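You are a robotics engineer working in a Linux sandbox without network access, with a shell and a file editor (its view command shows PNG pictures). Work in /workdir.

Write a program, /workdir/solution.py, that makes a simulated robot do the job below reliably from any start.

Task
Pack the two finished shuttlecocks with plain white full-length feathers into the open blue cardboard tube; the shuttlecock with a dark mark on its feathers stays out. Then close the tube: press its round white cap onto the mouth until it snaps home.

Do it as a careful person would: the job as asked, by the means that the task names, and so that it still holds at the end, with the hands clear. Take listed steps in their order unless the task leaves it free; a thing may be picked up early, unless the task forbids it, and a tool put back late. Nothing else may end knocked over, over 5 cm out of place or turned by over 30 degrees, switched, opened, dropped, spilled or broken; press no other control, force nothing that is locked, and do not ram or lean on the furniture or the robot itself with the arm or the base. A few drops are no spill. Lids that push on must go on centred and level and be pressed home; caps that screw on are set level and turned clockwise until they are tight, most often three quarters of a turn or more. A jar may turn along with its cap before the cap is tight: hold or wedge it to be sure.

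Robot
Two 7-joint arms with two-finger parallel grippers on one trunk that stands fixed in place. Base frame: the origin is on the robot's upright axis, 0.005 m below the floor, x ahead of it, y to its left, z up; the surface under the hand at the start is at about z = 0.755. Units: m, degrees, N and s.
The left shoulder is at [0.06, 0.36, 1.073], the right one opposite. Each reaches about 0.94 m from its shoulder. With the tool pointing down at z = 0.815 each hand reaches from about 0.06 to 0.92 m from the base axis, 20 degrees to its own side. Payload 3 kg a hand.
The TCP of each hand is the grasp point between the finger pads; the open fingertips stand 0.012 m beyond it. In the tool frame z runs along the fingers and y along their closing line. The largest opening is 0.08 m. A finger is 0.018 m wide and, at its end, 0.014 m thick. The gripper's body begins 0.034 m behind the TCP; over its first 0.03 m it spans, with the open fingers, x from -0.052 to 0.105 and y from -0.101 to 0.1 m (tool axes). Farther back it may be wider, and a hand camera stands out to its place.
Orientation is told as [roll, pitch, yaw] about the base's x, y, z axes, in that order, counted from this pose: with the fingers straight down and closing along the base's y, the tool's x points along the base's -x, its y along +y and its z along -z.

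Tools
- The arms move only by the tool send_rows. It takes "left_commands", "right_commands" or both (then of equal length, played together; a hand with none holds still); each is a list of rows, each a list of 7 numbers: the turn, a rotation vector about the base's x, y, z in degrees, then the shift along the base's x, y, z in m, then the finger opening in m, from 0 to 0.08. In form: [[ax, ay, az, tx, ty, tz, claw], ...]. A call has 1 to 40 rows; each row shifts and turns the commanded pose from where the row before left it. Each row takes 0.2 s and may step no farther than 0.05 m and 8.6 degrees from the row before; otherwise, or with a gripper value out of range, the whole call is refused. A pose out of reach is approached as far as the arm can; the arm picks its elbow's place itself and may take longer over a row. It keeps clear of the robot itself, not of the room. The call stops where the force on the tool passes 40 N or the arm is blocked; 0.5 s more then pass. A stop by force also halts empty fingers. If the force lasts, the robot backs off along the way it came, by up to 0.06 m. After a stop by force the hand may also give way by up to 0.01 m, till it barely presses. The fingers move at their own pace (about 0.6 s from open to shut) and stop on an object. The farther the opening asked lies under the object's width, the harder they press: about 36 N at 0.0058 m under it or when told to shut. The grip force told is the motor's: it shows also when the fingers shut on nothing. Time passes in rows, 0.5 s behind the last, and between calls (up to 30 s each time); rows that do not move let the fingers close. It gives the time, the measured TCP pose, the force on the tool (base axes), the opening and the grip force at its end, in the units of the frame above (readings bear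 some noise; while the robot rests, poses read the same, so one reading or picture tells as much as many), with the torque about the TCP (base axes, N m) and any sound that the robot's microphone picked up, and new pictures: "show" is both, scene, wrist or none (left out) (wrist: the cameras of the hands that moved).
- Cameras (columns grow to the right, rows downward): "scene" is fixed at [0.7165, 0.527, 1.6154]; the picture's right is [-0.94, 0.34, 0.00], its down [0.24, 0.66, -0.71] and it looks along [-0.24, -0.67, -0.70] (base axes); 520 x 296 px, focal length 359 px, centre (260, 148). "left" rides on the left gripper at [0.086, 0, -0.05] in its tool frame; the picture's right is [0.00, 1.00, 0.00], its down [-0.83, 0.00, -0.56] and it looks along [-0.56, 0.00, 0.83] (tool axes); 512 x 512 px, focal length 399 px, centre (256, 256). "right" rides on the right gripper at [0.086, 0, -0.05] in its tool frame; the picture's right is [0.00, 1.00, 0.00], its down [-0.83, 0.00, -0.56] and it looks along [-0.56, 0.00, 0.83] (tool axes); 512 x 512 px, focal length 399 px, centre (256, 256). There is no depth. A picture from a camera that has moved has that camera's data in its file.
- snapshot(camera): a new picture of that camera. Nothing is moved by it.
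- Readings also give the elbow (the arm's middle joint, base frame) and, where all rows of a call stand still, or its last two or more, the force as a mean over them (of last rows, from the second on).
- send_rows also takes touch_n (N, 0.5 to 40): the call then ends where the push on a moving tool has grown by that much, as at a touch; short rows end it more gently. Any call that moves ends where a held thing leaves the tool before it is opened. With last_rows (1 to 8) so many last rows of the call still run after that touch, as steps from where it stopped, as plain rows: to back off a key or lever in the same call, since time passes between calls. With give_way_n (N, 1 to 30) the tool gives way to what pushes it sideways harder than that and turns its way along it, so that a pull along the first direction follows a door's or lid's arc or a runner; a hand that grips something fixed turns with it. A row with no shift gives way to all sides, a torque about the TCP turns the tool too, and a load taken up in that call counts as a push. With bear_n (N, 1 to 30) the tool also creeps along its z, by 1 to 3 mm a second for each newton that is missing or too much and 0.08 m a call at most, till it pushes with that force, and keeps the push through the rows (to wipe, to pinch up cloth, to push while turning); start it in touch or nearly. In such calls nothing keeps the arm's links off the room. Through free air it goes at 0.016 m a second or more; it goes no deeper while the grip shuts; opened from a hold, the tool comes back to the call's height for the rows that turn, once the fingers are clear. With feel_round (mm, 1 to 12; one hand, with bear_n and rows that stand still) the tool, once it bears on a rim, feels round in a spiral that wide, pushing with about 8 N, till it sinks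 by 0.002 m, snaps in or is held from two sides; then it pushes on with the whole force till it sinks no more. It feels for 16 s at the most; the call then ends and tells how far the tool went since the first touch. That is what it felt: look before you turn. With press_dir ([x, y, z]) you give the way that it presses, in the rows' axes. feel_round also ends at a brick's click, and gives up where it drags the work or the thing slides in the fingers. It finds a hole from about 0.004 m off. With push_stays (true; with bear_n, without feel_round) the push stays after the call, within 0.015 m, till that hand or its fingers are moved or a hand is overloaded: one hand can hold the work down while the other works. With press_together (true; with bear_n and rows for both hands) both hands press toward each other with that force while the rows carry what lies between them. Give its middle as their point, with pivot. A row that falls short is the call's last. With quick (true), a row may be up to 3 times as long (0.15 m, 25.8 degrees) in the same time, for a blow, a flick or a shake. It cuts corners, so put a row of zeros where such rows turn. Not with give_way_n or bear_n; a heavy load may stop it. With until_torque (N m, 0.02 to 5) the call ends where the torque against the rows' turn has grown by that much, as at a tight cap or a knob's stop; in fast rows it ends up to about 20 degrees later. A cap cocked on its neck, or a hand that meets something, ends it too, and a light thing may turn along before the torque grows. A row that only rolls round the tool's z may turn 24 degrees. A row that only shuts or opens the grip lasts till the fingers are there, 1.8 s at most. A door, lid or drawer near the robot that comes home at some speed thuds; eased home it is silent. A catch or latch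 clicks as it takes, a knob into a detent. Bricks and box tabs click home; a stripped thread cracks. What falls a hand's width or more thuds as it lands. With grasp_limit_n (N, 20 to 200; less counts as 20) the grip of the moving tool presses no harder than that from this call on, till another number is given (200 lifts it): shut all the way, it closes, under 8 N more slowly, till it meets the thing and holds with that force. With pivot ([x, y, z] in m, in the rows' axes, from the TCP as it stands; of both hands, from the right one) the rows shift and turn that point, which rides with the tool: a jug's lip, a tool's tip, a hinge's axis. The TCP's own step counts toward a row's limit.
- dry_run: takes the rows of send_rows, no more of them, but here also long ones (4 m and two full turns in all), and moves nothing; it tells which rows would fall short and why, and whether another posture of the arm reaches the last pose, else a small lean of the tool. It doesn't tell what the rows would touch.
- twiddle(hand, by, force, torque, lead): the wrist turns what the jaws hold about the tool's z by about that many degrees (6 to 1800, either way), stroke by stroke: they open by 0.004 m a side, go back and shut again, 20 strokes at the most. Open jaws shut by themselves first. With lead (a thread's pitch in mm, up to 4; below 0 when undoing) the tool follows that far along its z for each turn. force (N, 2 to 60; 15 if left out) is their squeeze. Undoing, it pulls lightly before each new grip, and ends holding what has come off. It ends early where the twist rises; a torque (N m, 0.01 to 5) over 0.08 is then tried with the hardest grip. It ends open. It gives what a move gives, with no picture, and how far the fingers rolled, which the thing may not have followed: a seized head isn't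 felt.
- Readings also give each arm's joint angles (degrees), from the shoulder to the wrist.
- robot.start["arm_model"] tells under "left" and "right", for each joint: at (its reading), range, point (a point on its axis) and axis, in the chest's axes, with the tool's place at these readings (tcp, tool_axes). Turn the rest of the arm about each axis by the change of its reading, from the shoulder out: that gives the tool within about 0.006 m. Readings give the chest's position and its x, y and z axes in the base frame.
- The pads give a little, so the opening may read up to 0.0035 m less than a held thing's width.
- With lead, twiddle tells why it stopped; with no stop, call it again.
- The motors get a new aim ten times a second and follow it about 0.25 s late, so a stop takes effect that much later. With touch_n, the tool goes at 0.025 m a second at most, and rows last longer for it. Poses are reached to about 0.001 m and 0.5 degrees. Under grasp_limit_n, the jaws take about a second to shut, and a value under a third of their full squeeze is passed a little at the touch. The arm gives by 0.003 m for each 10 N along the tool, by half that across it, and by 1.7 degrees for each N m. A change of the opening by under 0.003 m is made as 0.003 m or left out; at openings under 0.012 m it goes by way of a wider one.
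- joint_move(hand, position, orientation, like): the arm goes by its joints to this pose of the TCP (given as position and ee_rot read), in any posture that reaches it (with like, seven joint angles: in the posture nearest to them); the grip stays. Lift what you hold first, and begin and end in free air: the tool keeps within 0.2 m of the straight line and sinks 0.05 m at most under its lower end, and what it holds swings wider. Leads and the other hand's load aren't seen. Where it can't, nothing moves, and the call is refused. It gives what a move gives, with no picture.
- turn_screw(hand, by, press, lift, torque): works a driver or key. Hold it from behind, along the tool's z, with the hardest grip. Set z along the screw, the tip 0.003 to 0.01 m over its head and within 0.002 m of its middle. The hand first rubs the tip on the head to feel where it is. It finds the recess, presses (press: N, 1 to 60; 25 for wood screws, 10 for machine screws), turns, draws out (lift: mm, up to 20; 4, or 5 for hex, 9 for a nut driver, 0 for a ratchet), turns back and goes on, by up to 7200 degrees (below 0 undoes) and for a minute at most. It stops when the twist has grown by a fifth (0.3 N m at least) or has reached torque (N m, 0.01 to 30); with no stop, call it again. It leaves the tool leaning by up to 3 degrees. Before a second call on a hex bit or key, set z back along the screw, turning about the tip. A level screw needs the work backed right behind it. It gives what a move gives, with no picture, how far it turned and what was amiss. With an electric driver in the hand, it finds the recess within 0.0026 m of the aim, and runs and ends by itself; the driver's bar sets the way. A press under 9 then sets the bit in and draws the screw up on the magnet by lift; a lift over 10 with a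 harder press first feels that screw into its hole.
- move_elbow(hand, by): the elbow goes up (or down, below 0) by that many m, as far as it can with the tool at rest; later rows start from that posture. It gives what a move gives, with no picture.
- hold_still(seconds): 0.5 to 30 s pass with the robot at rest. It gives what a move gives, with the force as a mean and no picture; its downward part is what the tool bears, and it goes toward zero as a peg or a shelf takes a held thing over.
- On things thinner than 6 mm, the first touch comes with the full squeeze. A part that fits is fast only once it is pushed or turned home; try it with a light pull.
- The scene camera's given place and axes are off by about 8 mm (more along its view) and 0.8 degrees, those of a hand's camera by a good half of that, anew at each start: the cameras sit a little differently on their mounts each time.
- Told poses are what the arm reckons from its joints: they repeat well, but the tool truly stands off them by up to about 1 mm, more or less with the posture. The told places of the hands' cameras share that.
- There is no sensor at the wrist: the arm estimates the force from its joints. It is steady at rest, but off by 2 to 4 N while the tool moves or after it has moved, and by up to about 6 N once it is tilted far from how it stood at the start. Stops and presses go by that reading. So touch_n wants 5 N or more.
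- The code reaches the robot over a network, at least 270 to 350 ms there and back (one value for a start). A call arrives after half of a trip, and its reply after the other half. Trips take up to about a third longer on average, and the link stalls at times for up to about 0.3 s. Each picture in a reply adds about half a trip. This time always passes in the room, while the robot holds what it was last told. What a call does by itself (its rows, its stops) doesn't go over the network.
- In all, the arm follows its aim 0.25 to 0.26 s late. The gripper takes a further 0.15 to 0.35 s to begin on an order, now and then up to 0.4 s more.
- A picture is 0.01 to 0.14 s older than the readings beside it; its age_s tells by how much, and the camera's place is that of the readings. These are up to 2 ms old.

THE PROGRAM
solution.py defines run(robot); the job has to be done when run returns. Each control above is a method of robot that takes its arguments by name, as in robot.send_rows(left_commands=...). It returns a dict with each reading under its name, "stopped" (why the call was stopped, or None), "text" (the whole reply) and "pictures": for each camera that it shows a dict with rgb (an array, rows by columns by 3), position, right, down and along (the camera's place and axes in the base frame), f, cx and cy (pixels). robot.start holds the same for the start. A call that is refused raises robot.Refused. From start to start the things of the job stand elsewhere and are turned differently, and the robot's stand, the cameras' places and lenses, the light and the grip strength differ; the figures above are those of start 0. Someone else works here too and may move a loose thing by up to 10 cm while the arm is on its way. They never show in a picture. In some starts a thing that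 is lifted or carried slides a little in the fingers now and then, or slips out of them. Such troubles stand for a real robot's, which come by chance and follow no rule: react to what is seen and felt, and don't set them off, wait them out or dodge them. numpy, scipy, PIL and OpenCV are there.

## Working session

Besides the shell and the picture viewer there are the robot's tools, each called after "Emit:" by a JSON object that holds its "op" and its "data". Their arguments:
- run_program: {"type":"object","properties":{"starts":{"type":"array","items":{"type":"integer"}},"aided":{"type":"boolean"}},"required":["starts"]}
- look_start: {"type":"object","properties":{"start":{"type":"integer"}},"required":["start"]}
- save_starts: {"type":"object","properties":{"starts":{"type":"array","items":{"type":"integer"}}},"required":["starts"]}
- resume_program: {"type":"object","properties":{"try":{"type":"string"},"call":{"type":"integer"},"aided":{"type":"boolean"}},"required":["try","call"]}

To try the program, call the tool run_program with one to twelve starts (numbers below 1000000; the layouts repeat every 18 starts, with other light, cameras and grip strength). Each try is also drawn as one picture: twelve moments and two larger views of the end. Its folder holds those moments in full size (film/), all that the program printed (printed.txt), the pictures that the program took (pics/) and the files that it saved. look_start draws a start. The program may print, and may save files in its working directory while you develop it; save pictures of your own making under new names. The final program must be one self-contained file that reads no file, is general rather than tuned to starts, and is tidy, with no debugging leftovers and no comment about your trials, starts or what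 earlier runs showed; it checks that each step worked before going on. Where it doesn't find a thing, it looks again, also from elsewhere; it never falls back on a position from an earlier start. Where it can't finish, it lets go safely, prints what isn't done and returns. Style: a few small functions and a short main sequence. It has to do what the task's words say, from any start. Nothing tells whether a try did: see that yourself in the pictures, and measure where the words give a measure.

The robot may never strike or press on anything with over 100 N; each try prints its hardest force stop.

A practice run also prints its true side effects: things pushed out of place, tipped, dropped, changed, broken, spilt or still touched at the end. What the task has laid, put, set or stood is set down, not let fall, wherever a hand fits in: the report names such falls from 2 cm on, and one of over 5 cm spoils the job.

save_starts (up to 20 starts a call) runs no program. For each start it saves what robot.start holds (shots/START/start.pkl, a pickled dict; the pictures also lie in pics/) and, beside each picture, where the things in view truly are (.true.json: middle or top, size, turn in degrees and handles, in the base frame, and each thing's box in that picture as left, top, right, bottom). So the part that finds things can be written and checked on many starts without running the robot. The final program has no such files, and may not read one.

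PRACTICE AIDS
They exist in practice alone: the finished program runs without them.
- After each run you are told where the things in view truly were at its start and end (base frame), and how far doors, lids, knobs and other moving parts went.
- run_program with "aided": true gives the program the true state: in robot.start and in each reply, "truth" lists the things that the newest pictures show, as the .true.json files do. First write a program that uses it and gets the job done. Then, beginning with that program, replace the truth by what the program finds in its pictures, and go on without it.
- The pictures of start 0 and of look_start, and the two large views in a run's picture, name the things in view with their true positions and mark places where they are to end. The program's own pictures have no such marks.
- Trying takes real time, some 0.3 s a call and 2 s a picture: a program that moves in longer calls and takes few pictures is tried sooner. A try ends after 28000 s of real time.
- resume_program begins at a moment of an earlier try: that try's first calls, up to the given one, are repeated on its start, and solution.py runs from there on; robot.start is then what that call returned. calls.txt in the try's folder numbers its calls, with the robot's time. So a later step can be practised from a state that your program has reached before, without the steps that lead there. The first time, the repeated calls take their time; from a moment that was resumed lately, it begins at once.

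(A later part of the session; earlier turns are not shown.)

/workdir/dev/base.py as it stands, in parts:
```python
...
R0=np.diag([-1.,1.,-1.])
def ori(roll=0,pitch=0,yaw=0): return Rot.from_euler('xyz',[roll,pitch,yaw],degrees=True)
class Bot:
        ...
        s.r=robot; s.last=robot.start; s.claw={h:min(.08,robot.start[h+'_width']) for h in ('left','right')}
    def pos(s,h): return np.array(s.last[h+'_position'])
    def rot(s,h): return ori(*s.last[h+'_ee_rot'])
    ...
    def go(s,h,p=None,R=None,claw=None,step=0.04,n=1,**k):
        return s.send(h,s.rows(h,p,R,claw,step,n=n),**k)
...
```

View /workdir/dev/m.png

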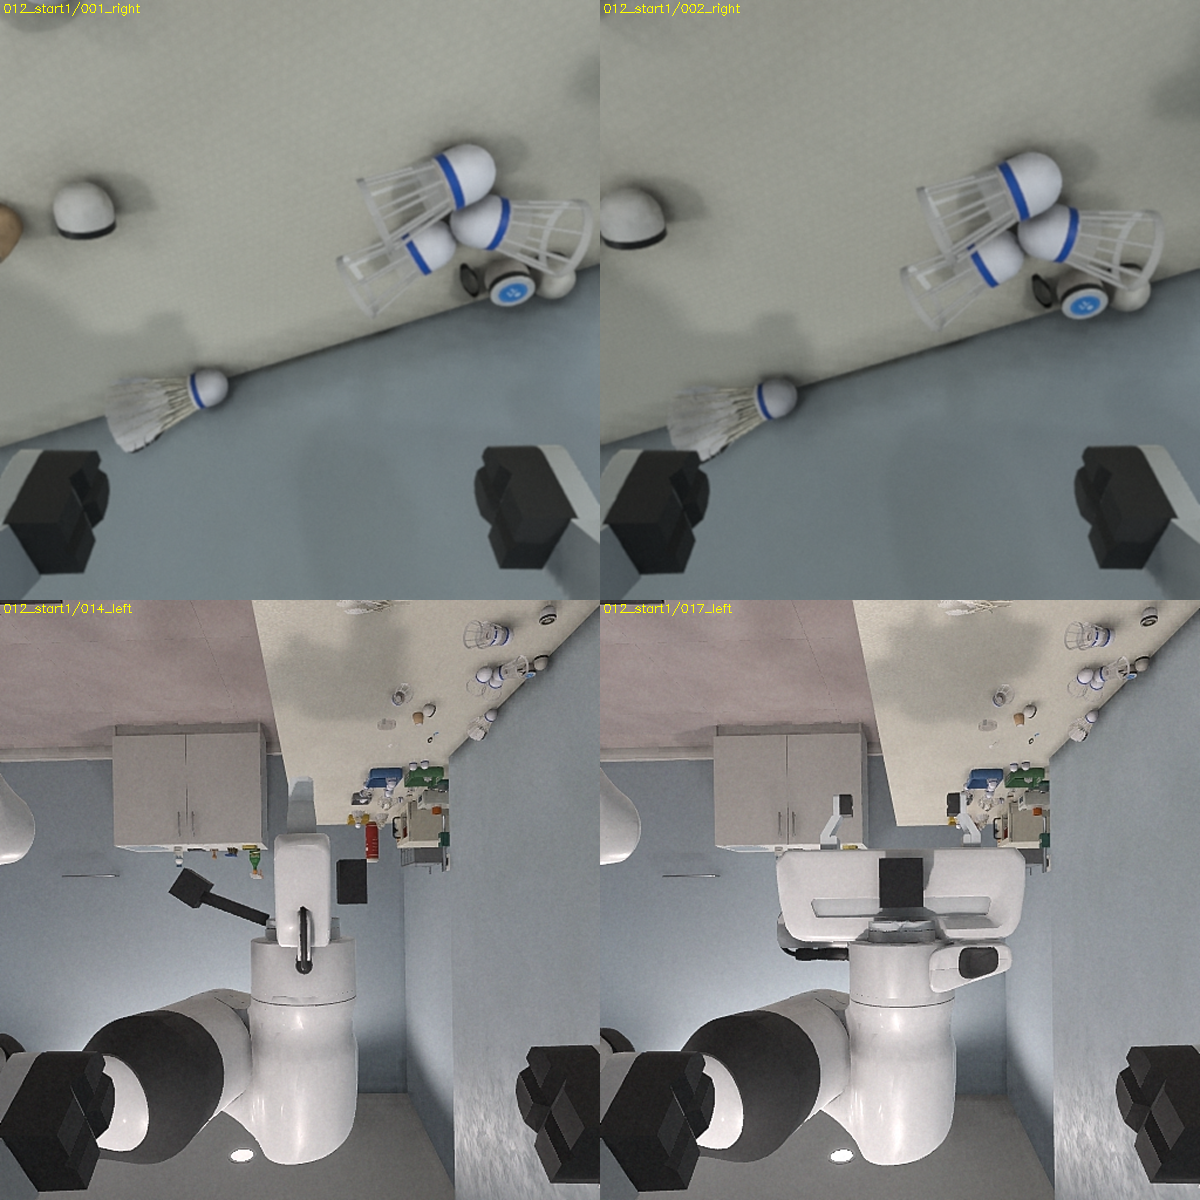

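```bash
cd /workdir; cat > dev/a.py <<'E'
import cv2,numpy as np
fs=['shots/0/pics/000_right.png','shots/5/pics/000_right.png','shots/7/pics/000_right.png','shots/8/pics/000_right.png','runs/002_start0/pics/005_left.png','runs/002_start0/pics/007_left.png','runs/002_start0/pics/011_left.png','runs/004_start7/pics/036_right.png','runs/005_start7/pics/042_right.png','runs/004_start7/pics/004_left.png','shots/17/pics/000_scene.png','shots/14/pics/000_scene.png']
o=[]
for f in fs:
    im=cv2.GaussianBlur(cv2.imread(f).astype(np.float32),(0,0),1.2)+4
    L=np.log(im); u=L[...,0]-(L[...,1]+L[...,2])/2
    br=im.mean(2)>70
    h,e=np.histogram(u[br],np.arange(-.4,.3,.005)); h=np.convolve(h,np.ones(5),'same'); 
    t=np.percentile(u[br],25)
    print(f,round(float(t),3))
    v=cv2.applyColorMap(np.clip((u-t+.05)/.25*255,0,255).astype(np.uint8),cv2.COLORMAP_TURBO)
    o.append(cv2.resize(v,(384,384)))
cv2.imwrite('dev/m.png',np.vstack([np.hstack(o[i:i+4]) for i in (0,4,8)]))
E
python3 dev/a.py
```

```text
shots/0/pics/000_right.png -0.07
shots/5/pics/000_right.png -0.054
shots/7/pics/000_right.png -0.067
shots/8/pics/000_right.png -0.174
runs/002_start0/pics/005_left.png -0.063
runs/002_start0/pics/007_left.png -0.062
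runs/002_start0/pics/011_left.png -0.06
runs/004_start7/pics/036_right.png -0.068
runs/005_start7/pics/042_right.png -0.063
runs/004_start7/pics/004_left.png -0.082
shots/17/pics/000_scene.png -0.101
shots/14/pics/000_scene.png -0.075
```

View /workdir/dev/m.png

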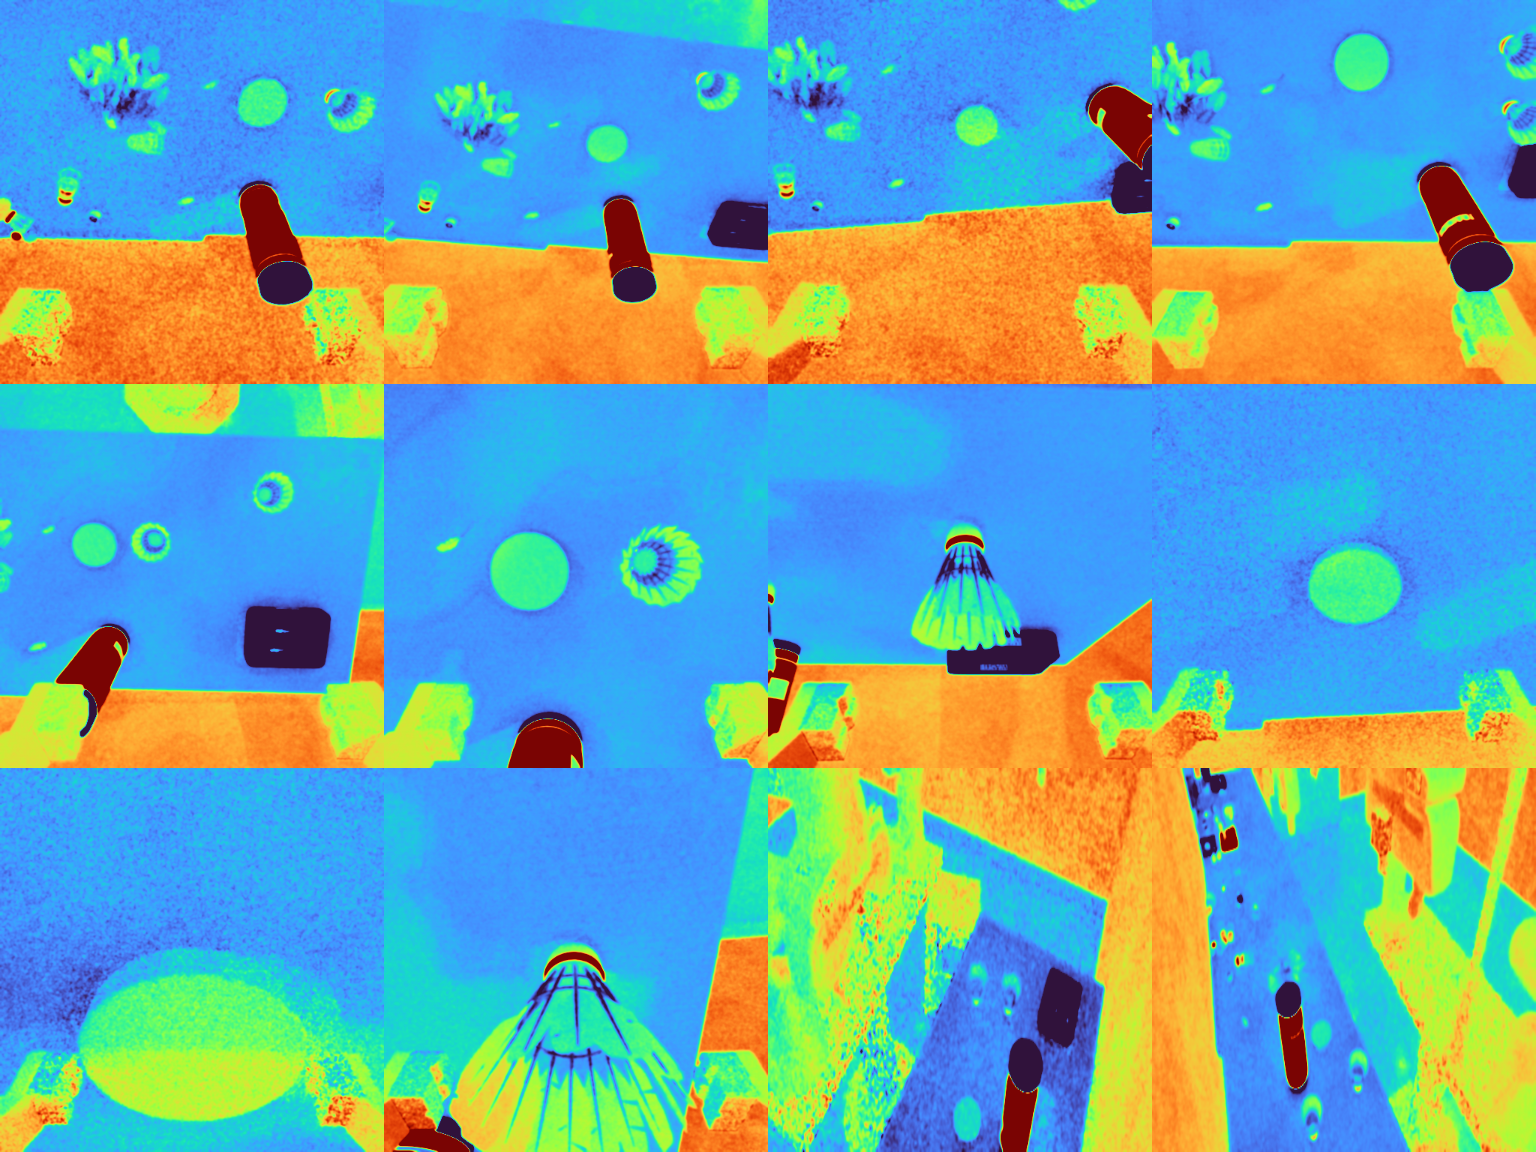

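```bash
cd /workdir; cat dev/base.py > solution.py; cat >> solution.py <<'E'
def run(robot):
    b=Bot(robot); b.rep=lambda h:None
    t=[x for x in robot.start['truth'] if x['name']=='shuttlecock tube'][0]
    T=np.array([*t['centre'][:2],t['foot_top_z'][1]]); out=[]
    for h,o,sg in (('left','right',1),('right','left',-1)):
        b.go(o,[.4,-sg*.45,1.25],ori())
        az=np.degrees(np.arctan2(T[1]-sg*.36,T[0]-.06))
        for d,pitch,yaw,du,dv in [(.3,-10,0,0,0),(.28,-20,10,.35,-.35),(.28,0,-10,-.35,-.3),(.2,0,0,0,0),(.16,-25,0,0,-.3),(.2,-10,50,.2,-.1),(.2,-10,-50,-.2,-.1),(.15,0,-70,0,0),(.15,0,70,0,0),(.18,20,0,0,.3),(.22,-30,0,0,-.2)]:
            R=ori(0,pitch,az+yaw); M=R.as_matrix()@R0
            ray=np.array([-.56,0,.83])+du*np.array([0,1,0])+dv*np.array([-.83,0,-.56]); ray/=np.linalg.norm(ray)
            p=T-d*(M@ray)-M@np.array([.086,0,-.05])
            b.go(h,p,R)
            s=robot.snapshot(camera=h)
            if not out: print(s.keys())
            out.append((h,{k:v for k,v in b.last.items() if k.startswith(h)},{k:v for k,v in s.items() if k.startswith(h)},s['pictures'][h]))
        b.go(h,[.4,sg*.45,1.25],ori())
    pickle.dump((T,out),open('calib.pkl','wb'))
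E
```

```text
(no output)
```

Emit:
{"op": "run_program", "data": {"starts": [3,4,21,22], "aided": true}}

```text
start 3: the program ran to its end; ended at 71 s after 48 calls; force stops 0; side effects: none; picture: runs/013_start3/film.png
truly, at the start (base frame, m): shuttlecock middle [0.483, 0.223, 0.79], turned -126.0 degrees; shuttlecock tube middle [0.656, -0.078, 0.862], turned -131.0 degrees; shuttlecock middle [0.496, 0.063, 0.79], turned -26.0 degrees
truly, at the end (base frame, m): shuttlecock middle [0.483, 0.223, 0.79], turned -126.0 degrees; shuttlecock tube middle [0.656, -0.078, 0.862], turned -131.0 degrees; shuttlecock middle [0.496, 0.063, 0.79], turned -26.0 degrees
dict_keys(['stopped', 'text', 'taken', 'truth', 'pictures'])

start 4: the program ran to its end; ended at 79 s after 48 calls; force stops 0; side effects: none; picture: runs/013_start4/film.png
truly, at the start (base frame, m): shuttlecock middle [0.598, 0.12, 0.795], turned 12.0 degrees; shuttlecock tube middle [0.644, -0.099, 0.868], turned 175.0 degrees; shuttlecock middle [0.517, 0.024, 0.795], turned -101.0 degrees
truly, at the end (base frame, m): shuttlecock middle [0.598, 0.12, 0.795], turned 12.0 degrees; shuttlecock tube middle [0.644, -0.099, 0.868], turned 175.0 degrees
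dict_keys(['stopped', 'text', 'taken', 'truth', 'pictures'])

start 21: the program ran to its end; ended at 78 s after 48 calls; force stops 0; side effects: none; picture: runs/013_start21/film.png
truly, at the start (base frame, m): shuttlecock middle [0.483, 0.223, 0.801], turned -126.0 degrees; shuttlecock tube middle [0.656, -0.078, 0.873], turned -131.0 degrees; shuttlecock middle [0.496, 0.063, 0.801], turned -26.0 degrees
truly, at the end (base frame, m): shuttlecock middle [0.483, 0.223, 0.801], turned -126.0 degrees; shuttlecock tube middle [0.656, -0.078, 0.873], turned -131.0 degrees; shuttlecock middle [0.496, 0.063, 0.801], turned -26.0 degrees
dict_keys(['stopped', 'text', 'taken', 'truth', 'pictures'])

start 22: the program ran to its end; ended at 74 s after 48 calls; force stops 0; side effects: none; picture: runs/013_start22/film.png
truly, at the start (base frame, m): shuttlecock middle [0.598, 0.12, 0.796], turned 12.0 degrees; shuttlecock tube middle [0.644, -0.099, 0.869], turned 175.0 degrees; shuttlecock middle [0.517, 0.024, 0.796], turned -101.0 degrees
truly, at the end (base frame, m): shuttlecock tube middle [0.644, -0.099, 0.869], turned 175.0 degrees
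dict_keys(['stopped', 'text', 'taken', 'truth', 'pictures'])
```

```bash
cd /workdir; ls runs/013_start3; cat > dev/ba.py <<'E'
import pickle,numpy as np,cv2,sys,glob
from base import *
from scipy.optimize import least_squares
from scipy.ndimage import map_coordinates, gaussian_filter1d
np.set_printoptions(precision=2,suppress=True,linewidth=200)
A=np.linspace(0,2*np.pi,360,endpoint=False); CI=np.c_[np.cos(A),np.sin(A),0*A]
N=CI[::4,:2]
def cam(p,m):
    ax=np.c_[p['right'],p['down'],p['along']]
    return p['position']+ax@m[:3]*1e-3, ax@Rot.from_rotvec(m[3:6],degrees=True).as_matrix(), p['f']*(1+m[6]/100), m[7]
def proj(c,P):
    q=(P-c[0])@c[1]; x=q[...,:2]/q[...,2:]; return 256+c[2]*x*(1+c[3]*(x**2).sum(-1,keepdims=True))
def collar(T,r,hb): return np.r_[T+CI*r,T+CI*r-[0,0,hb]]
def edges(rgb,px,reach):
    s=px[np.argmax(px@N.T,0)]; t=np.arange(-reach-4,reach+4.01,.25)
    q=s[:,None]+N[:,None]*t[None,:,None]
    pr=np.stack([map_coordinates(rgb[...,k].astype(float),[q[...,1]-.5,q[...,0]-.5],order=1,mode='nearest') for k in range(3)],-1)
    sm=gaussian_filter1d(pr,3,axis=1)+6
    br=np.clip((np.log(sm[...,0]/sm[...,2])-.3)/.3,0,1)*(sm[...,1]>sm[...,2]*1.12)
    st=-gaussian_filter1d(br,6,axis=1,order=1)*15
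    g=np.linalg.norm(gaussian_filter1d(pr,3,axis=1,order=1),axis=-1)
    k=st.argmax(1); ok=st.max(1)>.6
    g=g*(abs(np.arange(len(t))-k[:,None])<=8); k=g.argmax(1)
    e=q[np.arange(len(k)),k]; ok&=(e.min(1)>5)&(e.max(1)<507)&~((e[:,1]>340)&(abs(e[:,0]-256)>110))&(g.max(1)>1)
    return e[ok],N[ok]
if __name__=='__main__':
  res={}
  for f in sorted(glob.glob('runs/013_*/calib.pkl')):
    T0,out=pickle.load(open(f,'rb'))
    for h in ('left','right'):
        ps=[o[3] for o in out if o[0]==h]
        x=np.zeros(13); x[11]=36.5; x[12]=20
        for reach,free in ((25,0),(5,0),(3,0),(3,1)):
            mod=lambda x:collar(T0+x[8:11]*1e-3,x[11]*1e-3,x[12]*1e-3)
            E=[edges(p['rgb'],proj(cam(p,x),mod(x)),reach) for p in ps]
            def r(x):
                return np.concatenate([(proj(cam(p,x),mod(x))@n.T).max(0)-(e*n).sum(1) for p,(e,n) in zip(ps,E)]+[x[6:8]*(0.01 if free else 1e4)])
            s=least_squares(r,x,loss='soft_l1',f_scale=.5); x=s.x
            if reach==3: print(f[9:17],h[0],'t',x[:3],'r',x[3:6],'f%% %.2f k %.3f'%tuple(x[6:8]),'T',x[8:11],x[11:],'res %.2f'%np.median(abs(s.fun)),len(s.fun))
            if reach==3: res[f,h,free]=x.copy()
  pickle.dump(res,open('dev/ba.pkl','wb'))
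E
python3 dev/ba.py
```

```text
calib.pkl
calls.txt
film
film.png
pics
printed.txt
solution.py
start21/ l t [  4.47   1.69 -13.29] r [-0.16  0.14  0.12] f% -0.00 k -0.000 T [ 0.39 -0.65  0.27] [36.53 18.21] res 0.26 980
start21/ l t [  4.46   1.59 -12.75] r [-0.21  0.14  0.12] f% -0.29 k -0.000 T [ 0.39 -0.65  0.36] [36.52 18.22] res 0.27 980
start21/ r t [-1.57 -1.18 -4.27] r [ 0.39 -0.42  0.01] f% -0.00 k -0.000 T [ 0.57  0.1  -0.92] [36.68 17.96] res 0.26 983
start21/ r t [-1.54 -1.4  -3.42] r [ 0.31 -0.43  0.03] f% -0.39 k -0.004 T [ 0.58  0.1  -0.75] [36.65 17.96] res 0.32 983
start22/ l t [2.72 1.5  2.01] r [0.27 0.36 0.06] f% -0.00 k -0.000 T [-0.16  0.05 -0.2 ] [36.49 18.23] res 0.25 885
start22/ l t [2.76 1.31 2.62] r [0.21 0.35 0.06] f% -0.22 k -0.005 T [-0.16  0.04 -0.17] [36.47 18.21] res 0.26 886
start22/ r t [-0.31  0.84 11.27] r [ 0.08 -0.01 -0.04] f% -0.00 k -0.000 T [-0.17 -0.81 -1.1 ] [36.56 18.05] res 0.29 970
start22/ r t [-0.31  0.81 11.54] r [ 0.07 -0.02 -0.04] f% -0.15 k -0.000 T [-0.16 -0.81 -1.07] [36.54 18.07] res 0.30 970
start3/c l t [ 7.55  0.17 -0.48] r [-0.03  0.06  0.21] f% -0.00 k -0.000 T [0.11 0.29 0.01] [36.65 18.31] res 0.49 981
start3/c l t [ 7.6  -0.02  0.25] r [-0.11  0.04  0.21] f% -0.28 k -0.006 T [0.11 0.27 0.14] [36.62 18.33] res 0.42 981
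start3/c r t [ 1.74  2.63 -3.6 ] r [0.02 0.21 0.2 ] f% -0.00 k -0.000 T [ 0.58 -0.27 -1.05] [36.55 17.89] res 0.26 983
start3/c r t [ 1.76  2.54 -3.38] r [-0.   0.2  0.2] f% -0.02 k -0.003 T [ 0.57 -0.28 -1.08] [36.54 17.85] res 0.26 983
start4/c l t [  3.8    6.33 -11.19] r [-0.36  0.69  0.13] f% -0.00 k -0.000 T [-0.02  0.03 -0.84] [36.52 18.16] res 0.25 990
start4/c l t [  3.82   6.07 -10.03] r [-0.47  0.69  0.14] f% -0.61 k -0.002 T [-0.02  0.02 -0.62] [36.49 18.15] res 0.28 991
start4/c r t [-0.4   0.42  0.56] r [-0.16 -0.33  0.23] f% -0.00 k -0.000 T [-0.25 -0.2  -0.86] [36.63 17.85] res 0.25 986
start4/c r t [-0.39  0.31  0.92] r [-0.19 -0.33  0.23] f% -0.12 k -0.004 T [-0.25 -0.2  -0.83] [36.62 17.83] res 0.27 986
```

```bash
cd /workdir; cat > dev/a.py <<'E'
import cv2,numpy as np
o=[]
for f in ['shots/0/pics/000_left.png','shots/7/pics/000_right.png']:
    im=cv2.imread(f); im=(255*(im/255.)**.6).astype(np.uint8)
    o.append(cv2.resize(np.hstack([im[360:512,0:140],im[360:512,390:512]]),None,fx=3,fy=3,interpolation=cv2.INTER_CUBIC))
cv2.imwrite('dev/m.png',np.hstack(o))
E
python3 dev/a.py
```

```text
(no output)
```

View /workdir/dev/m.png

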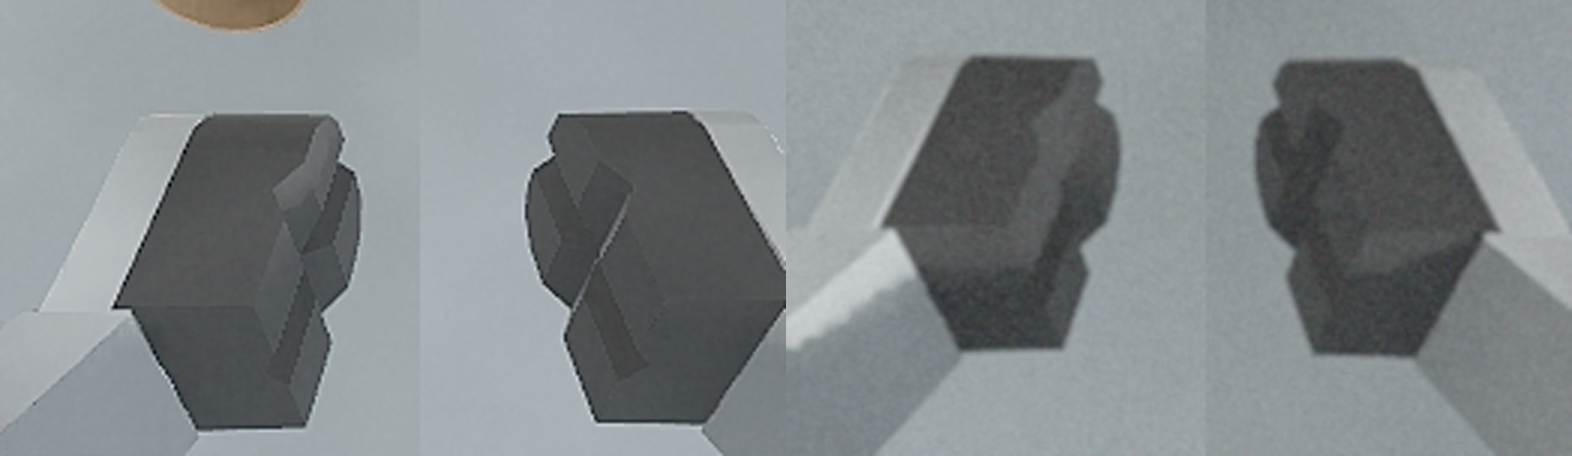

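```bash
cd /workdir; cat > dev/a.py <<'E'
from ba import *
def step_at(profile):
    g=np.maximum(-np.diff(gaussian_filter1d(profile,.7)),0); k=int(g.argmax()); 
    i=np.arange(max(k-2,0),min(k+3,len(g))); w=np.maximum(g[i]-.3*g[k],0)
    return (w@i)/w.sum()+1
def pads(rgb):
    grey=rgb.astype(float).max(2); o=[]
    for side in (grey[:,::-1][:,256:],grey[:,256:]):
        sm=cv2.GaussianBlur(side,(0,0),1.5)
        dark=(sm<.6*np.median(sm[300:,:100])); dark[:300]=0
        dark=cv2.morphologyEx(dark.astype(np.uint8),cv2.MORPH_OPEN,np.ones((7,7)))
        n,lab,st,_=cv2.connectedComponentsWithStats(dark)
        if n<2: return None
        x,y,w,h,a=st[1+st[1:,4].argmax()]
        row=y-6+step_at(side[y-6:y+7,x+18:x+38].mean(1))
        col=min(x-6+step_at(side[y+k:y+k+7,x-6:x+7].mean(0)) for k in range(20,34,3))
        o.append((col,row,w,h,a))
    return np.array(o)
res=pickle.load(open('dev/ba.pkl','rb'))
for (f,h,free),x in res.items():
    if free: continue
    import json
    rgb=cv2.imread(f.replace('calib.pkl',f'pics/000_{h}.png'))[...,::-1]
    m=pads(rgb)
    T0,out=pickle.load(open(f,'rb'))
    oo=[o for o in out if o[0]==h]
    P=[];Rs=[]
    for o in oo:
        M=ori(*o[1][h+'_ee_rot']).as_matrix()@R0; c=cam(o[3],x)
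        P.append(M.T@(c[0]-o[1][h+'_position'])); Rs.append(M.T@c[1])
    p=np.mean(P,0); R=Rot.from_matrix(np.array(Rs)).mean().as_matrix()
    def ray(u,v): return R@[(u-256)/398.8,(v-256)/398.8,1]
    def hit(u,v,X): r=ray(u,v); return (p+r*(X-p[0])/r[0])*1e3
    print(f[9:17],h[0],np.std(P,0)*1e3,m[:,:2].ravel(),'tip z',[round(float(hit(256+s*(m[i,0]+28),m[i,1],.009)[2]),2) for i,s in ((0,-1),(1,1))],'inner',[hit(256+s*m[i,0],m[i,1]+29,-.009)[1:] for i,s in ((0,-1),(1,1))])
for s in range(18):
    print(s,*[pads(cv2.imread(f'shots/{s}/pics/000_{h}.png')).round().astype(int).ravel() for h in ('left','right')])
E
python3 dev/a.py
```

```text
start21/ l [0.22 0.41 0.17] [153.73 364.96 125.4  365.11] tip z [9.58, 9.37] inner [array([-41.58,  14.02]), array([41.1 , 13.81])]
start21/ r [0.21 0.24 0.28] [140.47 385.68 156.33 385.48] tip z [9.93, 10.25] inner [array([-41.17,  14.27]), array([41.96, 14.6 ])]
start22/ l [0.21 0.6  0.34] [168.53 384.98 147.66 384.27] tip z [9.82, 9.74] inner [array([-41.77,  14.76]), array([41.27, 14.68])]
start22/ r [0.2  0.31 0.26] [173.16 398.26 170.87 398.59] tip z [9.85, 9.81] inner [array([-41.84,  14.83]), array([41.67, 14.78])]
start3/c l [0.37 0.22 0.21] [180.41 384.21 128.76 383.13] tip z [9.98, 9.85] inner [array([-42.14,  14.55]), array([41.34, 14.48])]
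start3/c r [0.26 0.3  0.19] [158.24 369.98 138.49 368.68] tip z [9.92, 9.74] inner [array([-41.93,  14.78]), array([41.08, 14.67])]
start4/c l [0.35 0.26 0.36] [154.53 349.66 124.6  346.91] tip z [9.31, 9.58] inner [array([-41.25,  14.37]), array([41.57, 14.67])]
start4/c r [0.26 0.26 0.33] [150.87 384.06 158.3  382.89] tip z [9.31, 9.43] inner [array([-41.37,  13.89]), array([41.55, 14.09])]
0 [ 136  398   79  105 6253  169  398   86  105 6998] [ 157  386   83  102 6248  147  385   81  102 6176]
1 [ 158  385   98  119 8647  184  381   71  118 6980] [ 163  385   87  105 6749  149  381   84  106 6574]
2 [ 160  366   81  100 6027  135  365   75  100 5699] [ 138  389   77  102 5911  163  386   84  102 6358]
3 [ 180  384   76  106 6587  129  383   78  105 6180] [ 158  370   79   99 5882  138  369   76   99 5686]
4 [ 155  350   73   92 5085  125  347   68   90 4762] [ 151  384   84  104 6466  158  383   85  105 6660]
5 [ 161  404   88  108 7037  151  406   86  106 6776] [ 168  381   87  111 7467  157  382   92  110 7402]
6 [ 146  385   78  100 5838  150  389   78  101 5920] [ 165  371   89  105 6840  150  374   85  107 6770]
7 [ 160  377   90  107 7084  155  378   88  108 7022] [ 144  379   75   98 5522  150  380   77   99 5754]
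8 [ 145  395   81  104 6208  158  395   83  102 6325] [ 166  388   87  104 6632  143  387   81  105 6284]
9 [ 158  367   80   98 5837  136  367   75   99 5746] [ 148  368   74   94 5146  135  344   71  124 6162]
10 [ 132  361   80  104 6288  178  360   77  104 6589] [ 171  382   84  105 6841  142  379   82  106 6492]
11 [ 126  368  108  107 7398  164  370   90  105 7018] [ 160  397   95  115 8239  177  396   78  116 7581]
12 [ 150  392   75   95 5313  132  392   70   95 5119] [ 141  394   76   99 5717  154  391   80  100 5826]
13 [ 134  391   73   98 5422  158  390   79   97 5792] [ 147  368   83  103 6389  162  368   87  104 6736]
14 [ 163  392   88  106 6806  143  392   81  104 6325] [ 142  384   89  113 7446  188  381   67  113 6300]
15 [ 156  393   78   98 5686  134  391   72   97 5332] [ 135  377   78  102 5983  170  375   85  103 6598]
16 [ 146  376   78   99 5757  146  372   78   98 5701] [ 158  403   94  109 7598  169  402   86  111 7547]
17 [ 147  395   93  116 7929  186  395   69  117 6688] [ 197  400   58  111 5320  175  396   81  116 8078]
```

```bash
cd /workdir; mkdir -p src; cat > src/1_head.py <<'E'
"""Pack the plain shuttlecocks into the blue tube, then press the cap on until it snaps."""
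from collections import namedtuple
from functools import cached_property

import cv2
import numpy as np
from scipy.ndimage import gaussian_filter1d, map_coordinates, maximum_filter
from scipy.optimize import least_squares
from scipy.spatial.transform import Rotation

# Sizes of the things (m).
TUBE_RADIUS, TUBE_HEIGHT, COLLAR_HEIGHT = 0.0365, 0.23, 0.018
CAP_RADIUS, CAP_HEIGHT = 0.0397, 0.014
SKIRT_RADIUS, CORK_RADIUS, SHUTTLE_HEIGHT = 0.0325, 0.0135, 0.085
TRAY_HEIGHT = 0.04
LYING_SLOPE = np.radians(15.5)

# The hand in its tool frame (m).
OPEN = 0.08
PAD_TIP_EDGES = np.array([[0.0075, -0.044, 0.0109], [0.0075, 0.044, 0.0109]])
PAD_INNER_CORNERS = np.array([[-0.0056, -0.04, 0.0122], [-0.0056, 0.04, 0.0122]])

UP = np.array([0.0, 0.0, 1.0])

Pose = namedtuple("Pose", "point pitch yaw")
Thing = namedtuple("Thing", "kind top axis score")


class Setback(Exception):
    """A step did not go as planned."""


# ---------------------------------------------------------------- geometry

def tool_axes(pitch, yaw, roll=0.0):
    """The tool's x, y and z as columns."""
    return Rotation.from_euler("xyz", [roll, pitch, yaw], degrees=True).as_matrix() * [-1, 1, -1]


def heading(yaw):
    return np.array([np.cos(np.radians(yaw)), np.sin(np.radians(yaw)), 0.0])


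def bearing(vector):
    return np.degrees(np.arctan2(vector[1], vector[0]))


def unit(vectors):
    return vectors / np.linalg.norm(vectors, axis=-1, keepdims=True)


def spokes(count, axis=UP):
    """Unit vectors spread evenly round an axis."""
    first = unit(np.cross(axis, np.eye(3)[np.argmin(np.abs(axis))]))
    angles = np.linspace(0, 2 * np.pi, count, endpoint=False)[:, None]
    return np.cos(angles) * first + np.sin(angles) * np.cross(axis, first)


E
cat > src/2_view.py <<'E'
# ---------------------------------------------------------------- cameras

def blobs(mask, least=30):
    """Pixels (column, row) of each connected patch, the largest first."""
    _, labels, stats, _ = cv2.connectedComponentsWithStats(mask.astype(np.uint8))
    order = 1 + np.argsort(-stats[1:, cv2.CC_STAT_AREA])
    return [np.argwhere(labels == k)[:, ::-1] for k in order[:6] if stats[k, cv2.CC_STAT_AREA] >= least]


def opened(mask, size):
    return cv2.morphologyEx(mask.astype(np.uint8), cv2.MORPH_OPEN, np.ones((size, size))) > 0


def grown(mask, by):
    return cv2.distanceTransform((~mask).astype(np.uint8), cv2.DIST_L2, 5) <= by


def ramp(values, zero, one):
    return np.clip((values - zero) / (one - zero), 0, 1)


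def sample(image, pixels):
    """The image's values at fractional pixels; 0 outside it."""
    return map_coordinates(image, [pixels[..., 1] - 0.5, pixels[..., 0] - 0.5], output=float, order=1)


class View:
    """One picture with its camera. `mount` corrects the told camera: a shift in its own axes and a roll."""

    def __init__(self, picture, mount=np.zeros(4)):
        told = np.column_stack([picture["right"], picture["down"], picture["along"]])
        self.eye = picture["position"] + told @ mount[:3]
        self.axes = told @ Rotation.from_rotvec([0, 0, mount[3]]).as_matrix()
        self.focal, self.centre = picture["f"], np.array([picture["cx"], picture["cy"]])
        self.rgb = np.asarray(picture["rgb"], np.float32)
        smooth = cv2.GaussianBlur(self.rgb, (0, 0), 1.2) + 4
        red, green, blue = np.moveaxis(np.log(smooth), 2, 0)
        self.light = smooth.max(axis=2)
        self.coolness = blue - (red + green) / 2
        self.blue = blue - red > 0.5
        self.red = red - green > 0.55
        self.brown = (red - blue > 0.45) & (green - blue > 0.3 * (red - blue))

    @cached_property
    def tint(self):
        """How much cooler than the cream bench each pixel is."""
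        pale = self.coolness[(self.light > 60) & ~self.red & ~self.brown]
        bench = np.median(pale[pale < np.percentile(pale, 8) + 0.035])
        return self.coolness - bench

    @cached_property
    def white(self):
        """From 0 to 1: cooler than the bench, but not as cool as the wall."""
        return (ramp(self.tint, 0.025, 0.055) * ramp(self.tint, 0.145, 0.125) * (self.light > 60)).astype(np.float32)

    def project(self, points):
        local = (points - self.eye) @ self.axes
        return self.centre + self.focal * local[..., :2] / np.maximum(local[..., 2:], 1e-3)

    def scale(self, point):
        """Pixels per metre at a point."""
        return self.focal / max((point - self.eye) @ self.axes[:, 2], 0.03)

    def ray(self, pixel):
        return self.axes @ np.append((pixel - self.centre) / self.focal, 1.0)

    def on_level(self, pixel, height):
        ray = self.ray(pixel)
        return self.eye + ray * (height - self.eye[2]) / min(ray[2], -1e-3)

    def within(self, pixels, margin=2):
        return np.all((pixels > margin) & (pixels < 2 * self.centre - margin), axis=-1)


def falling_edge(profile):
    """Fractional index of the steepest fall in a profile."""
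    fall = -np.diff(gaussian_filter1d(profile, 0.7))
    weight = np.maximum(fall - 0.4 * fall.max(), 1e-9) * (np.abs(np.arange(len(fall)) - fall.argmax()) <= 2)
    return 1 + weight @ np.arange(len(fall)) / weight.sum()


def pad_marks(half):
    """Innermost column and top row of the black finger pad in the right half of a picture."""
    dark = cv2.GaussianBlur(half, (0, 0), 1.5) < 0.6 * np.median(half[300:, :100])
    dark[:310] = dark[:, :90] = False
    for pad in blobs(opened(dark, 7), 3000):
        left, top, _, height = cv2.boundingRect(pad.astype(np.int32))
        if top > 310 and left > 90 and 80 < height < 130:
            column = min(falling_edge(half[top + k:top + k + 7, left - 6:left + 7].mean(0)) for k in range(20, 34, 3))
            row = falling_edge(half[top - 6:top + 7, left + 18:left + 38].mean(1))
            return left - 6 + column, top - 6 + row
    return None


def fit_mount(picture, tcp, axes):
    """The camera's error on its mount, from where the open pads show in its picture."""
    light = np.asarray(picture["rgb"], float).max(axis=2)
    middle = light.shape[1] // 2
    left, right = pad_marks(light[:, middle - 1::-1]), pad_marks(light[:, middle:])
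    if left is None or right is None:
        return None
    told = np.column_stack([picture["right"], picture["down"], picture["along"]])
    marks = (tcp + np.vstack([PAD_INNER_CORNERS, PAD_TIP_EDGES]) @ axes.T - picture["position"]) @ told
    seen = np.array([-left[0], right[0], left[1] - picture["cy"], right[1] - picture["cy"]]) / picture["f"]

    def misfit(mount):
        local = (marks - mount[:3]) @ Rotation.from_rotvec([0, 0, mount[3]]).as_matrix()
        return local[range(4), [0, 0, 1, 1]] / local[:, 2] - seen

    mount = least_squares(misfit, np.zeros(4)).x
    return mount if abs(mount[3]) < 0.02 and np.linalg.norm(mount[:3]) < 0.03 else None


E
cat > src/3_tube.py <<'E'
# ---------------------------------------------------------------- finding the tube

def find_edges(view, inside, pixels, normals, reach):
    """Where the mask `inside` ends along each normal, set on the sharpest change of colour; and which are clear."""
    steps = np.arange(-reach - 4, reach + 4.1, 0.25)
    lines = pixels[:, None] + normals[:, None] * steps[:, None]
    leaving = -gaussian_filter1d(sample(inside, lines), 6, order=1) * 15
    change = np.linalg.norm([gaussian_filter1d(sample(view.rgb[..., k], lines), 3, order=1) for k in range(3)], axis=0)
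    change *= np.abs(steps - steps[leaving.argmax(axis=1), None]) <= 3
    edges = lines[np.arange(len(lines)), change.argmax(axis=1)]
    return edges, (leaving.max(axis=1) > 0.6) & (change.max(axis=1) > 0.8) & view.within(edges, 5)


def collar_outline(view, mouth, normals):
    """The outermost pixel of the tube's brown collar in each direction."""
    rim = mouth + TUBE_RADIUS * spokes(240)
    pixels = view.project(np.vstack([rim, rim - COLLAR_HEIGHT * UP]))
    return pixels[np.argmax(pixels @ normals.T, axis=0)]


def fit_mouth(view, mouth):
    """Refine the middle of the tube's mouth on the collar's outline; None if the picture does not bear it out."""
    directions = spokes(90)[:, :2]
    for reach in (0.012, 0.004, 0.0015):
        pixels = collar_outline(view, mouth, directions)
        edges, clear = find_edges(view, view.brown, pixels, directions, max(2.0, reach * view.scale(mouth)))
        if clear.sum() < 40:
            return None
        edges, normals = edges[clear], directions[clear]
        fit = least_squares(lambda m: np.sum((collar_outline(view, m, normals) - edges) * normals, axis=1),
                            mouth, loss="cauchy", f_scale=max(0.5, 150 * reach), x_scale=0.001)
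        mouth = fit.x
    return mouth if np.sum(np.abs(fit.fun) < 1.0) >= 48 else None


def find_tube(view, last=None):
    """The middle of the tube's mouth: a brown collar on a blue body."""
    guesses = [] if last is None else [last]
    beside_blue = grown(opened(view.blue, 3), 6)
    for patch in blobs(opened(view.brown, 3), 400):
        if beside_blue[patch[:, 1], patch[:, 0]].any():
            middle, sides, _ = cv2.minAreaRect(patch.astype(np.float32))
            guesses.append(view.eye + view.ray(np.array(middle)) * view.focal * 2 * TUBE_RADIUS / max(sides))
            if last is not None:
                guesses.append(view.on_level(np.array(middle), last[2] - COLLAR_HEIGHT / 2))
    for k, guess in enumerate(guesses):
        mouth = fit_mouth(view, guess if guess is last else guess + COLLAR_HEIGHT / 2 * UP)
        if mouth is not None:
            return mouth
    return None


E
cat > src/4_white.py <<'E'
# ---------------------------------------------------------------- finding the cap and the shuttlecocks

def strip(view, thing, upper, lower):
    """Picture quads of a band round a thing, between two circles given as (depth under its top, radius)."""
    rings = [view.project(thing.top - depth * thing.axis + radius * spokes(24, thing.axis))
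             for depth, radius in (upper, lower)]
    return np.stack([rings[0], np.roll(rings[0], 1, 0), np.roll(rings[1], 1, 0), rings[1]], axis=1)


def draw(view, thing):
    """How a thing would look: the corner of its patch in the picture, and masks of its white, blue and whole."""
    if thing.kind == "cap":
        layers = [(1, strip(view, thing, (0, CAP_RADIUS), (0, 0)))]
    else:
        facing = spokes(24, thing.axis) @ (view.eye - thing.top) > 0
        layers = [(1, strip(view, thing, (0.073, CORK_RADIUS), (0.083, 0.007))),
                  (1, strip(view, thing, (0.06, CORK_RADIUS), (0.073, CORK_RADIUS))),
                  (2, strip(view, thing, (0.0635, CORK_RADIUS), (0.0675, CORK_RADIUS))[facing]),
                  (1, strip(view, thing, (0.06, CORK_RADIUS), (0.06, 0))),
                  (1, strip(view, thing, (0.002, SKIRT_RADIUS), (0.032, 0.0215)))]
    pixels = np.concatenate([quads.reshape(-1, 2) for _, quads in layers])
    if not view.within(pixels, -40).all():
        return None
    margin = int(0.007 * view.scale(thing.top)) + 2
    corner = np.floor(pixels.min(axis=0)).astype(int) - margin
    paint = np.zeros((np.ceil(pixels.max(axis=0)).astype(int) + margin - corner)[::-1], np.uint8)
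    for colour, quads in [(3, [cv2.convexHull(pixels.astype(np.float32))[:, 0]])] + layers:
        for quad in quads:
            cv2.fillConvexPoly(paint, np.round((quad - corner - 0.5) * 16).astype(np.int32), colour, shift=4)
    paint[grown(paint > 0, margin) & (paint == 0)] = 3
    return corner, paint == 1, paint == 2, paint == 3


def cut(image, corner, shape):
    """A patch of an image, filled with 0 beyond its borders."""
    return cv2.warpAffine(image.astype(np.float32), np.column_stack([np.eye(2), -corner]), tuple(shape[::-1]))


def match(view, thing, reach):
    """Slide a thing over the bench to where the picture is white on it and not white round it."""
    drawn = draw(view, thing)
    if drawn is None:
        return thing._replace(score=0.0)
    corner, white, _, around = drawn
    span = int(reach * view.scale(thing.top)) + 1
    window = cut(view.white, corner - span, np.add(white.shape, 2 * span))
    scores = cv2.matchTemplate(window, (white / white.sum() - around / around.sum()).astype(np.float32), cv2.TM_CCORR)
    _, score, _, best = cv2.minMaxLoc(scores)
    return thing._replace(top=view.on_level(view.project(thing.top) + best - span, thing.top[2]), score=score)


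def guesses_at(view, pixel, bench):
    """The cap, a standing shuttlecock and lying ones, each put where it would show at a pixel."""
    yield Thing("cap", view.on_level(pixel, bench + CAP_HEIGHT), UP, 0.0)
    yield Thing("standing", view.on_level(pixel, bench + SHUTTLE_HEIGHT - 0.018) + 0.018 * UP, UP, 0.0)
    for yaw in range(0, 360, 30):
        yield lying(view.on_level(pixel, bench + 0.0265), yaw)


def lying(middle, yaw):
    """A shuttlecock on its side, given by the middle of its feathers and the way they point."""
    axis = heading(yaw) * np.cos(LYING_SLOPE) + UP * np.sin(LYING_SLOPE)
    return Thing("lying", middle + 0.018 * axis, axis, 0.0)


def white_spots(view, bench):
    """Pixels at the middle of white patches of about a shuttlecock's size."""
    grid = np.stack(np.meshgrid(np.arange(0.2, 1.0, 0.004), np.arange(-0.8, 0.8, 0.004), [bench + 0.04]), -1)[:, :, 0]
    pixels = view.project(grid)
    white = sample(view.white, pixels)
    spots = cv2.GaussianBlur(white, (0, 0), 5) - cv2.GaussianBlur(white, (0, 0), 12)
    return pixels[(spots == maximum_filter(spots, 9)) & (spots > 0.12)]


def details(view, thing):
    drawn = draw(view, thing)
    if drawn is None:
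        return 0, 0, 0, 0
    corner, white, band, around = drawn
    core = ~grown(~white, max(1.5, 0.003 * view.scale(thing.top)))
    light = cut(view.light, corner, white.shape)
    rough = np.abs(light - cv2.GaussianBlur(light, (0, 0), 0.0015 * view.scale(thing.top) + 1)) / np.maximum(light, 1)
    blue = cut(view.tint > 0.2, corner, white.shape)
    near = grown(band, 0.004 * view.scale(thing.top)) if band.any() else band
    return (cut(view.white, corner, white.shape)[core].mean(), 100 * np.median(rough[core]), blue[near].sum(), band.sum())


E
cat > dev/lib.py <<'E'
import glob,pickle,json,time
for _f in sorted(glob.glob('/workdir/src/[0-9]*.py')): exec(compile(open(_f).read(),_f,'exec'))
np.set_printoptions(precision=2,suppress=True,linewidth=200)
def start_view(d,h):
    r=d[h+'_ee_rot']; m=fit_mount(d['pictures'][h],np.array(d[h+'_position']),tool_axes(r[1],r[2],r[0]))
    return View(d['pictures'][h],m if m is not None else np.zeros(4)),m
E
cat > dev/a.py <<'E'
from lib import *
for s in range(18):
    d=pickle.load(open(f'shots/{s}/start.pkl','rb'))
    tr=json.load(open(f'shots/{s}/pics/000_left.true.json'))['things']
    T=[np.array([*t['centre'][:2],t['foot_top_z'][1]]) for t in tr if t['name']=='shuttlecock tube'][0]
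    o=[s]
    for h in ('left','right'):
        v,m=start_view(d,h); t0=time.time(); t=find_tube(v)
        o+=[h,m is not None,None if t is None else (t-T)*1e3]
    print(*o)
res=pickle.load(open('dev/ba.pkl','rb'))
for f in sorted(glob.glob('runs/013_*/calib.pkl'))[2:]:
    T0,out=pickle.load(open(f,'rb'))
    for h in ('left','right'):
        ms=[]
        for o in out:
            if o[0]==h:
                r=o[1][h+'_ee_rot']; ms.append(fit_mount(o[3],np.array(o[1][h+'_position']),tool_axes(r[1],r[2],r[0])))
        g=np.array([m for m in ms if m is not None]); m=np.median(g,0); print(len(g),m*1e3,g.std(0)*1e3)
        e=[find_tube(View(o[3],m)) for o in out if o[0]==h]
        print(*[None if x is None else ((x-T0)*1e3-res[f,h,0][8:11]).round(1) for x in e])
E
python3 dev/a.py
```

```text
0 left True [ 2.56 -5.94 -4.5 ] right True [ 4.57  0.22 -2.75]
1 left True [ 6.98 -5.8  -9.14] right True None
2 left True [  3.73  -3.1  -11.32] right True None
3 left True None right True [ 0.91 -0.48 -1.91]
4 left True None right True [-2.    0.5   0.16]
5 left True None right True [ 6.14 -2.27 -7.26]
6 left True [ 5.76 -1.38 -6.09] right True None
7 left True None right True None
8 left True [  3.29  -5.15 -14.73] right True [ 4.01  0.14 -0.4 ]
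9 left True [  4.9   -3.33 -12.2 ] right False [  7.09   4.95 -13.63]
10 left True None right True None
11 left True None right True [ 3.71  2.29 -7.65]
12 left True None right True [1.17 0.77 1.92]
13 left True [-0.31  0.05 -0.77] right True None
14 left True [-0.36 -0.05 -1.2 ] right True [ 0.32 -1.25 -1.23]
15 left True [ 4.87 -1.53 -5.11] right True [ 1.93  2.53 -4.23]
16 left True [ 4.83 -6.84 -6.95] right True None
17 left True None right True [ 2.89  0.05 -1.78]
11 [7.64 0.47 0.1  2.75] [0.82 0.84 2.55 2.  ]
[-0.9  0.4  0.4] [-0.1 -0.4  0.4] None [-0.5  0.1  0.4] [-0.1 -0.1  0.4] [ 0.5 -0.3  0.4] [ 0.1 -0.3  0.5] [-0.   0.2  0.6] [-0.2 -0.1  0.2] [0.  0.1 0.5] [-0.   0.   0.2]
10 [ 2.41  2.75 -3.57  3.06] [0.53 0.36 1.38 1.4 ]
[ 0.6 -0.5 -0.5] [ 0.3 -0.3  0.4] None [-0.3 -0.2  0.7] [-0.   0.1  0.1] [-0.  -0.4  1.1] [-0.4  0.4  1.1] [-0.2  0.2  0.8] [-0.1 -0.3  0.8] [-0.5 -0.2  0.9] [ 1.   0.4 -1.2]
11 [  5.3    6.85 -11.21   7.81] [0.37 0.54 0.99 1.06]
[-2.4 -1.  -1.3] [-0.9 -0.9 -0. ] None [-1.7  0.1  0.3] [-1.2  0.4  0.2] [-0.3 -1.2 -0.2] [-0.5 -0.9 -4.2] [-0.2  0.9  0.1] [-0.5 -0.9  0.3] [-1.3 -0.4  0.3] [-1.3 -0.3 -0.8]
10 [-1.1   0.45  0.83  3.42] [0.2  0.2  0.29 0.75]
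[-0.6  0.8 -1.2] [-1.4 -0.4  0.6] None [-0.9  0.1  0.5] [-0.4 -0.   0. ] [-0.4 -0.8  0.4] [-0.3  0.7  0.2] [-0.3  0.7  0.4] [-0.3 -0.7  0.4] [-0.8  0.1  0.1] [-0.3  0.3 -0.4]
```

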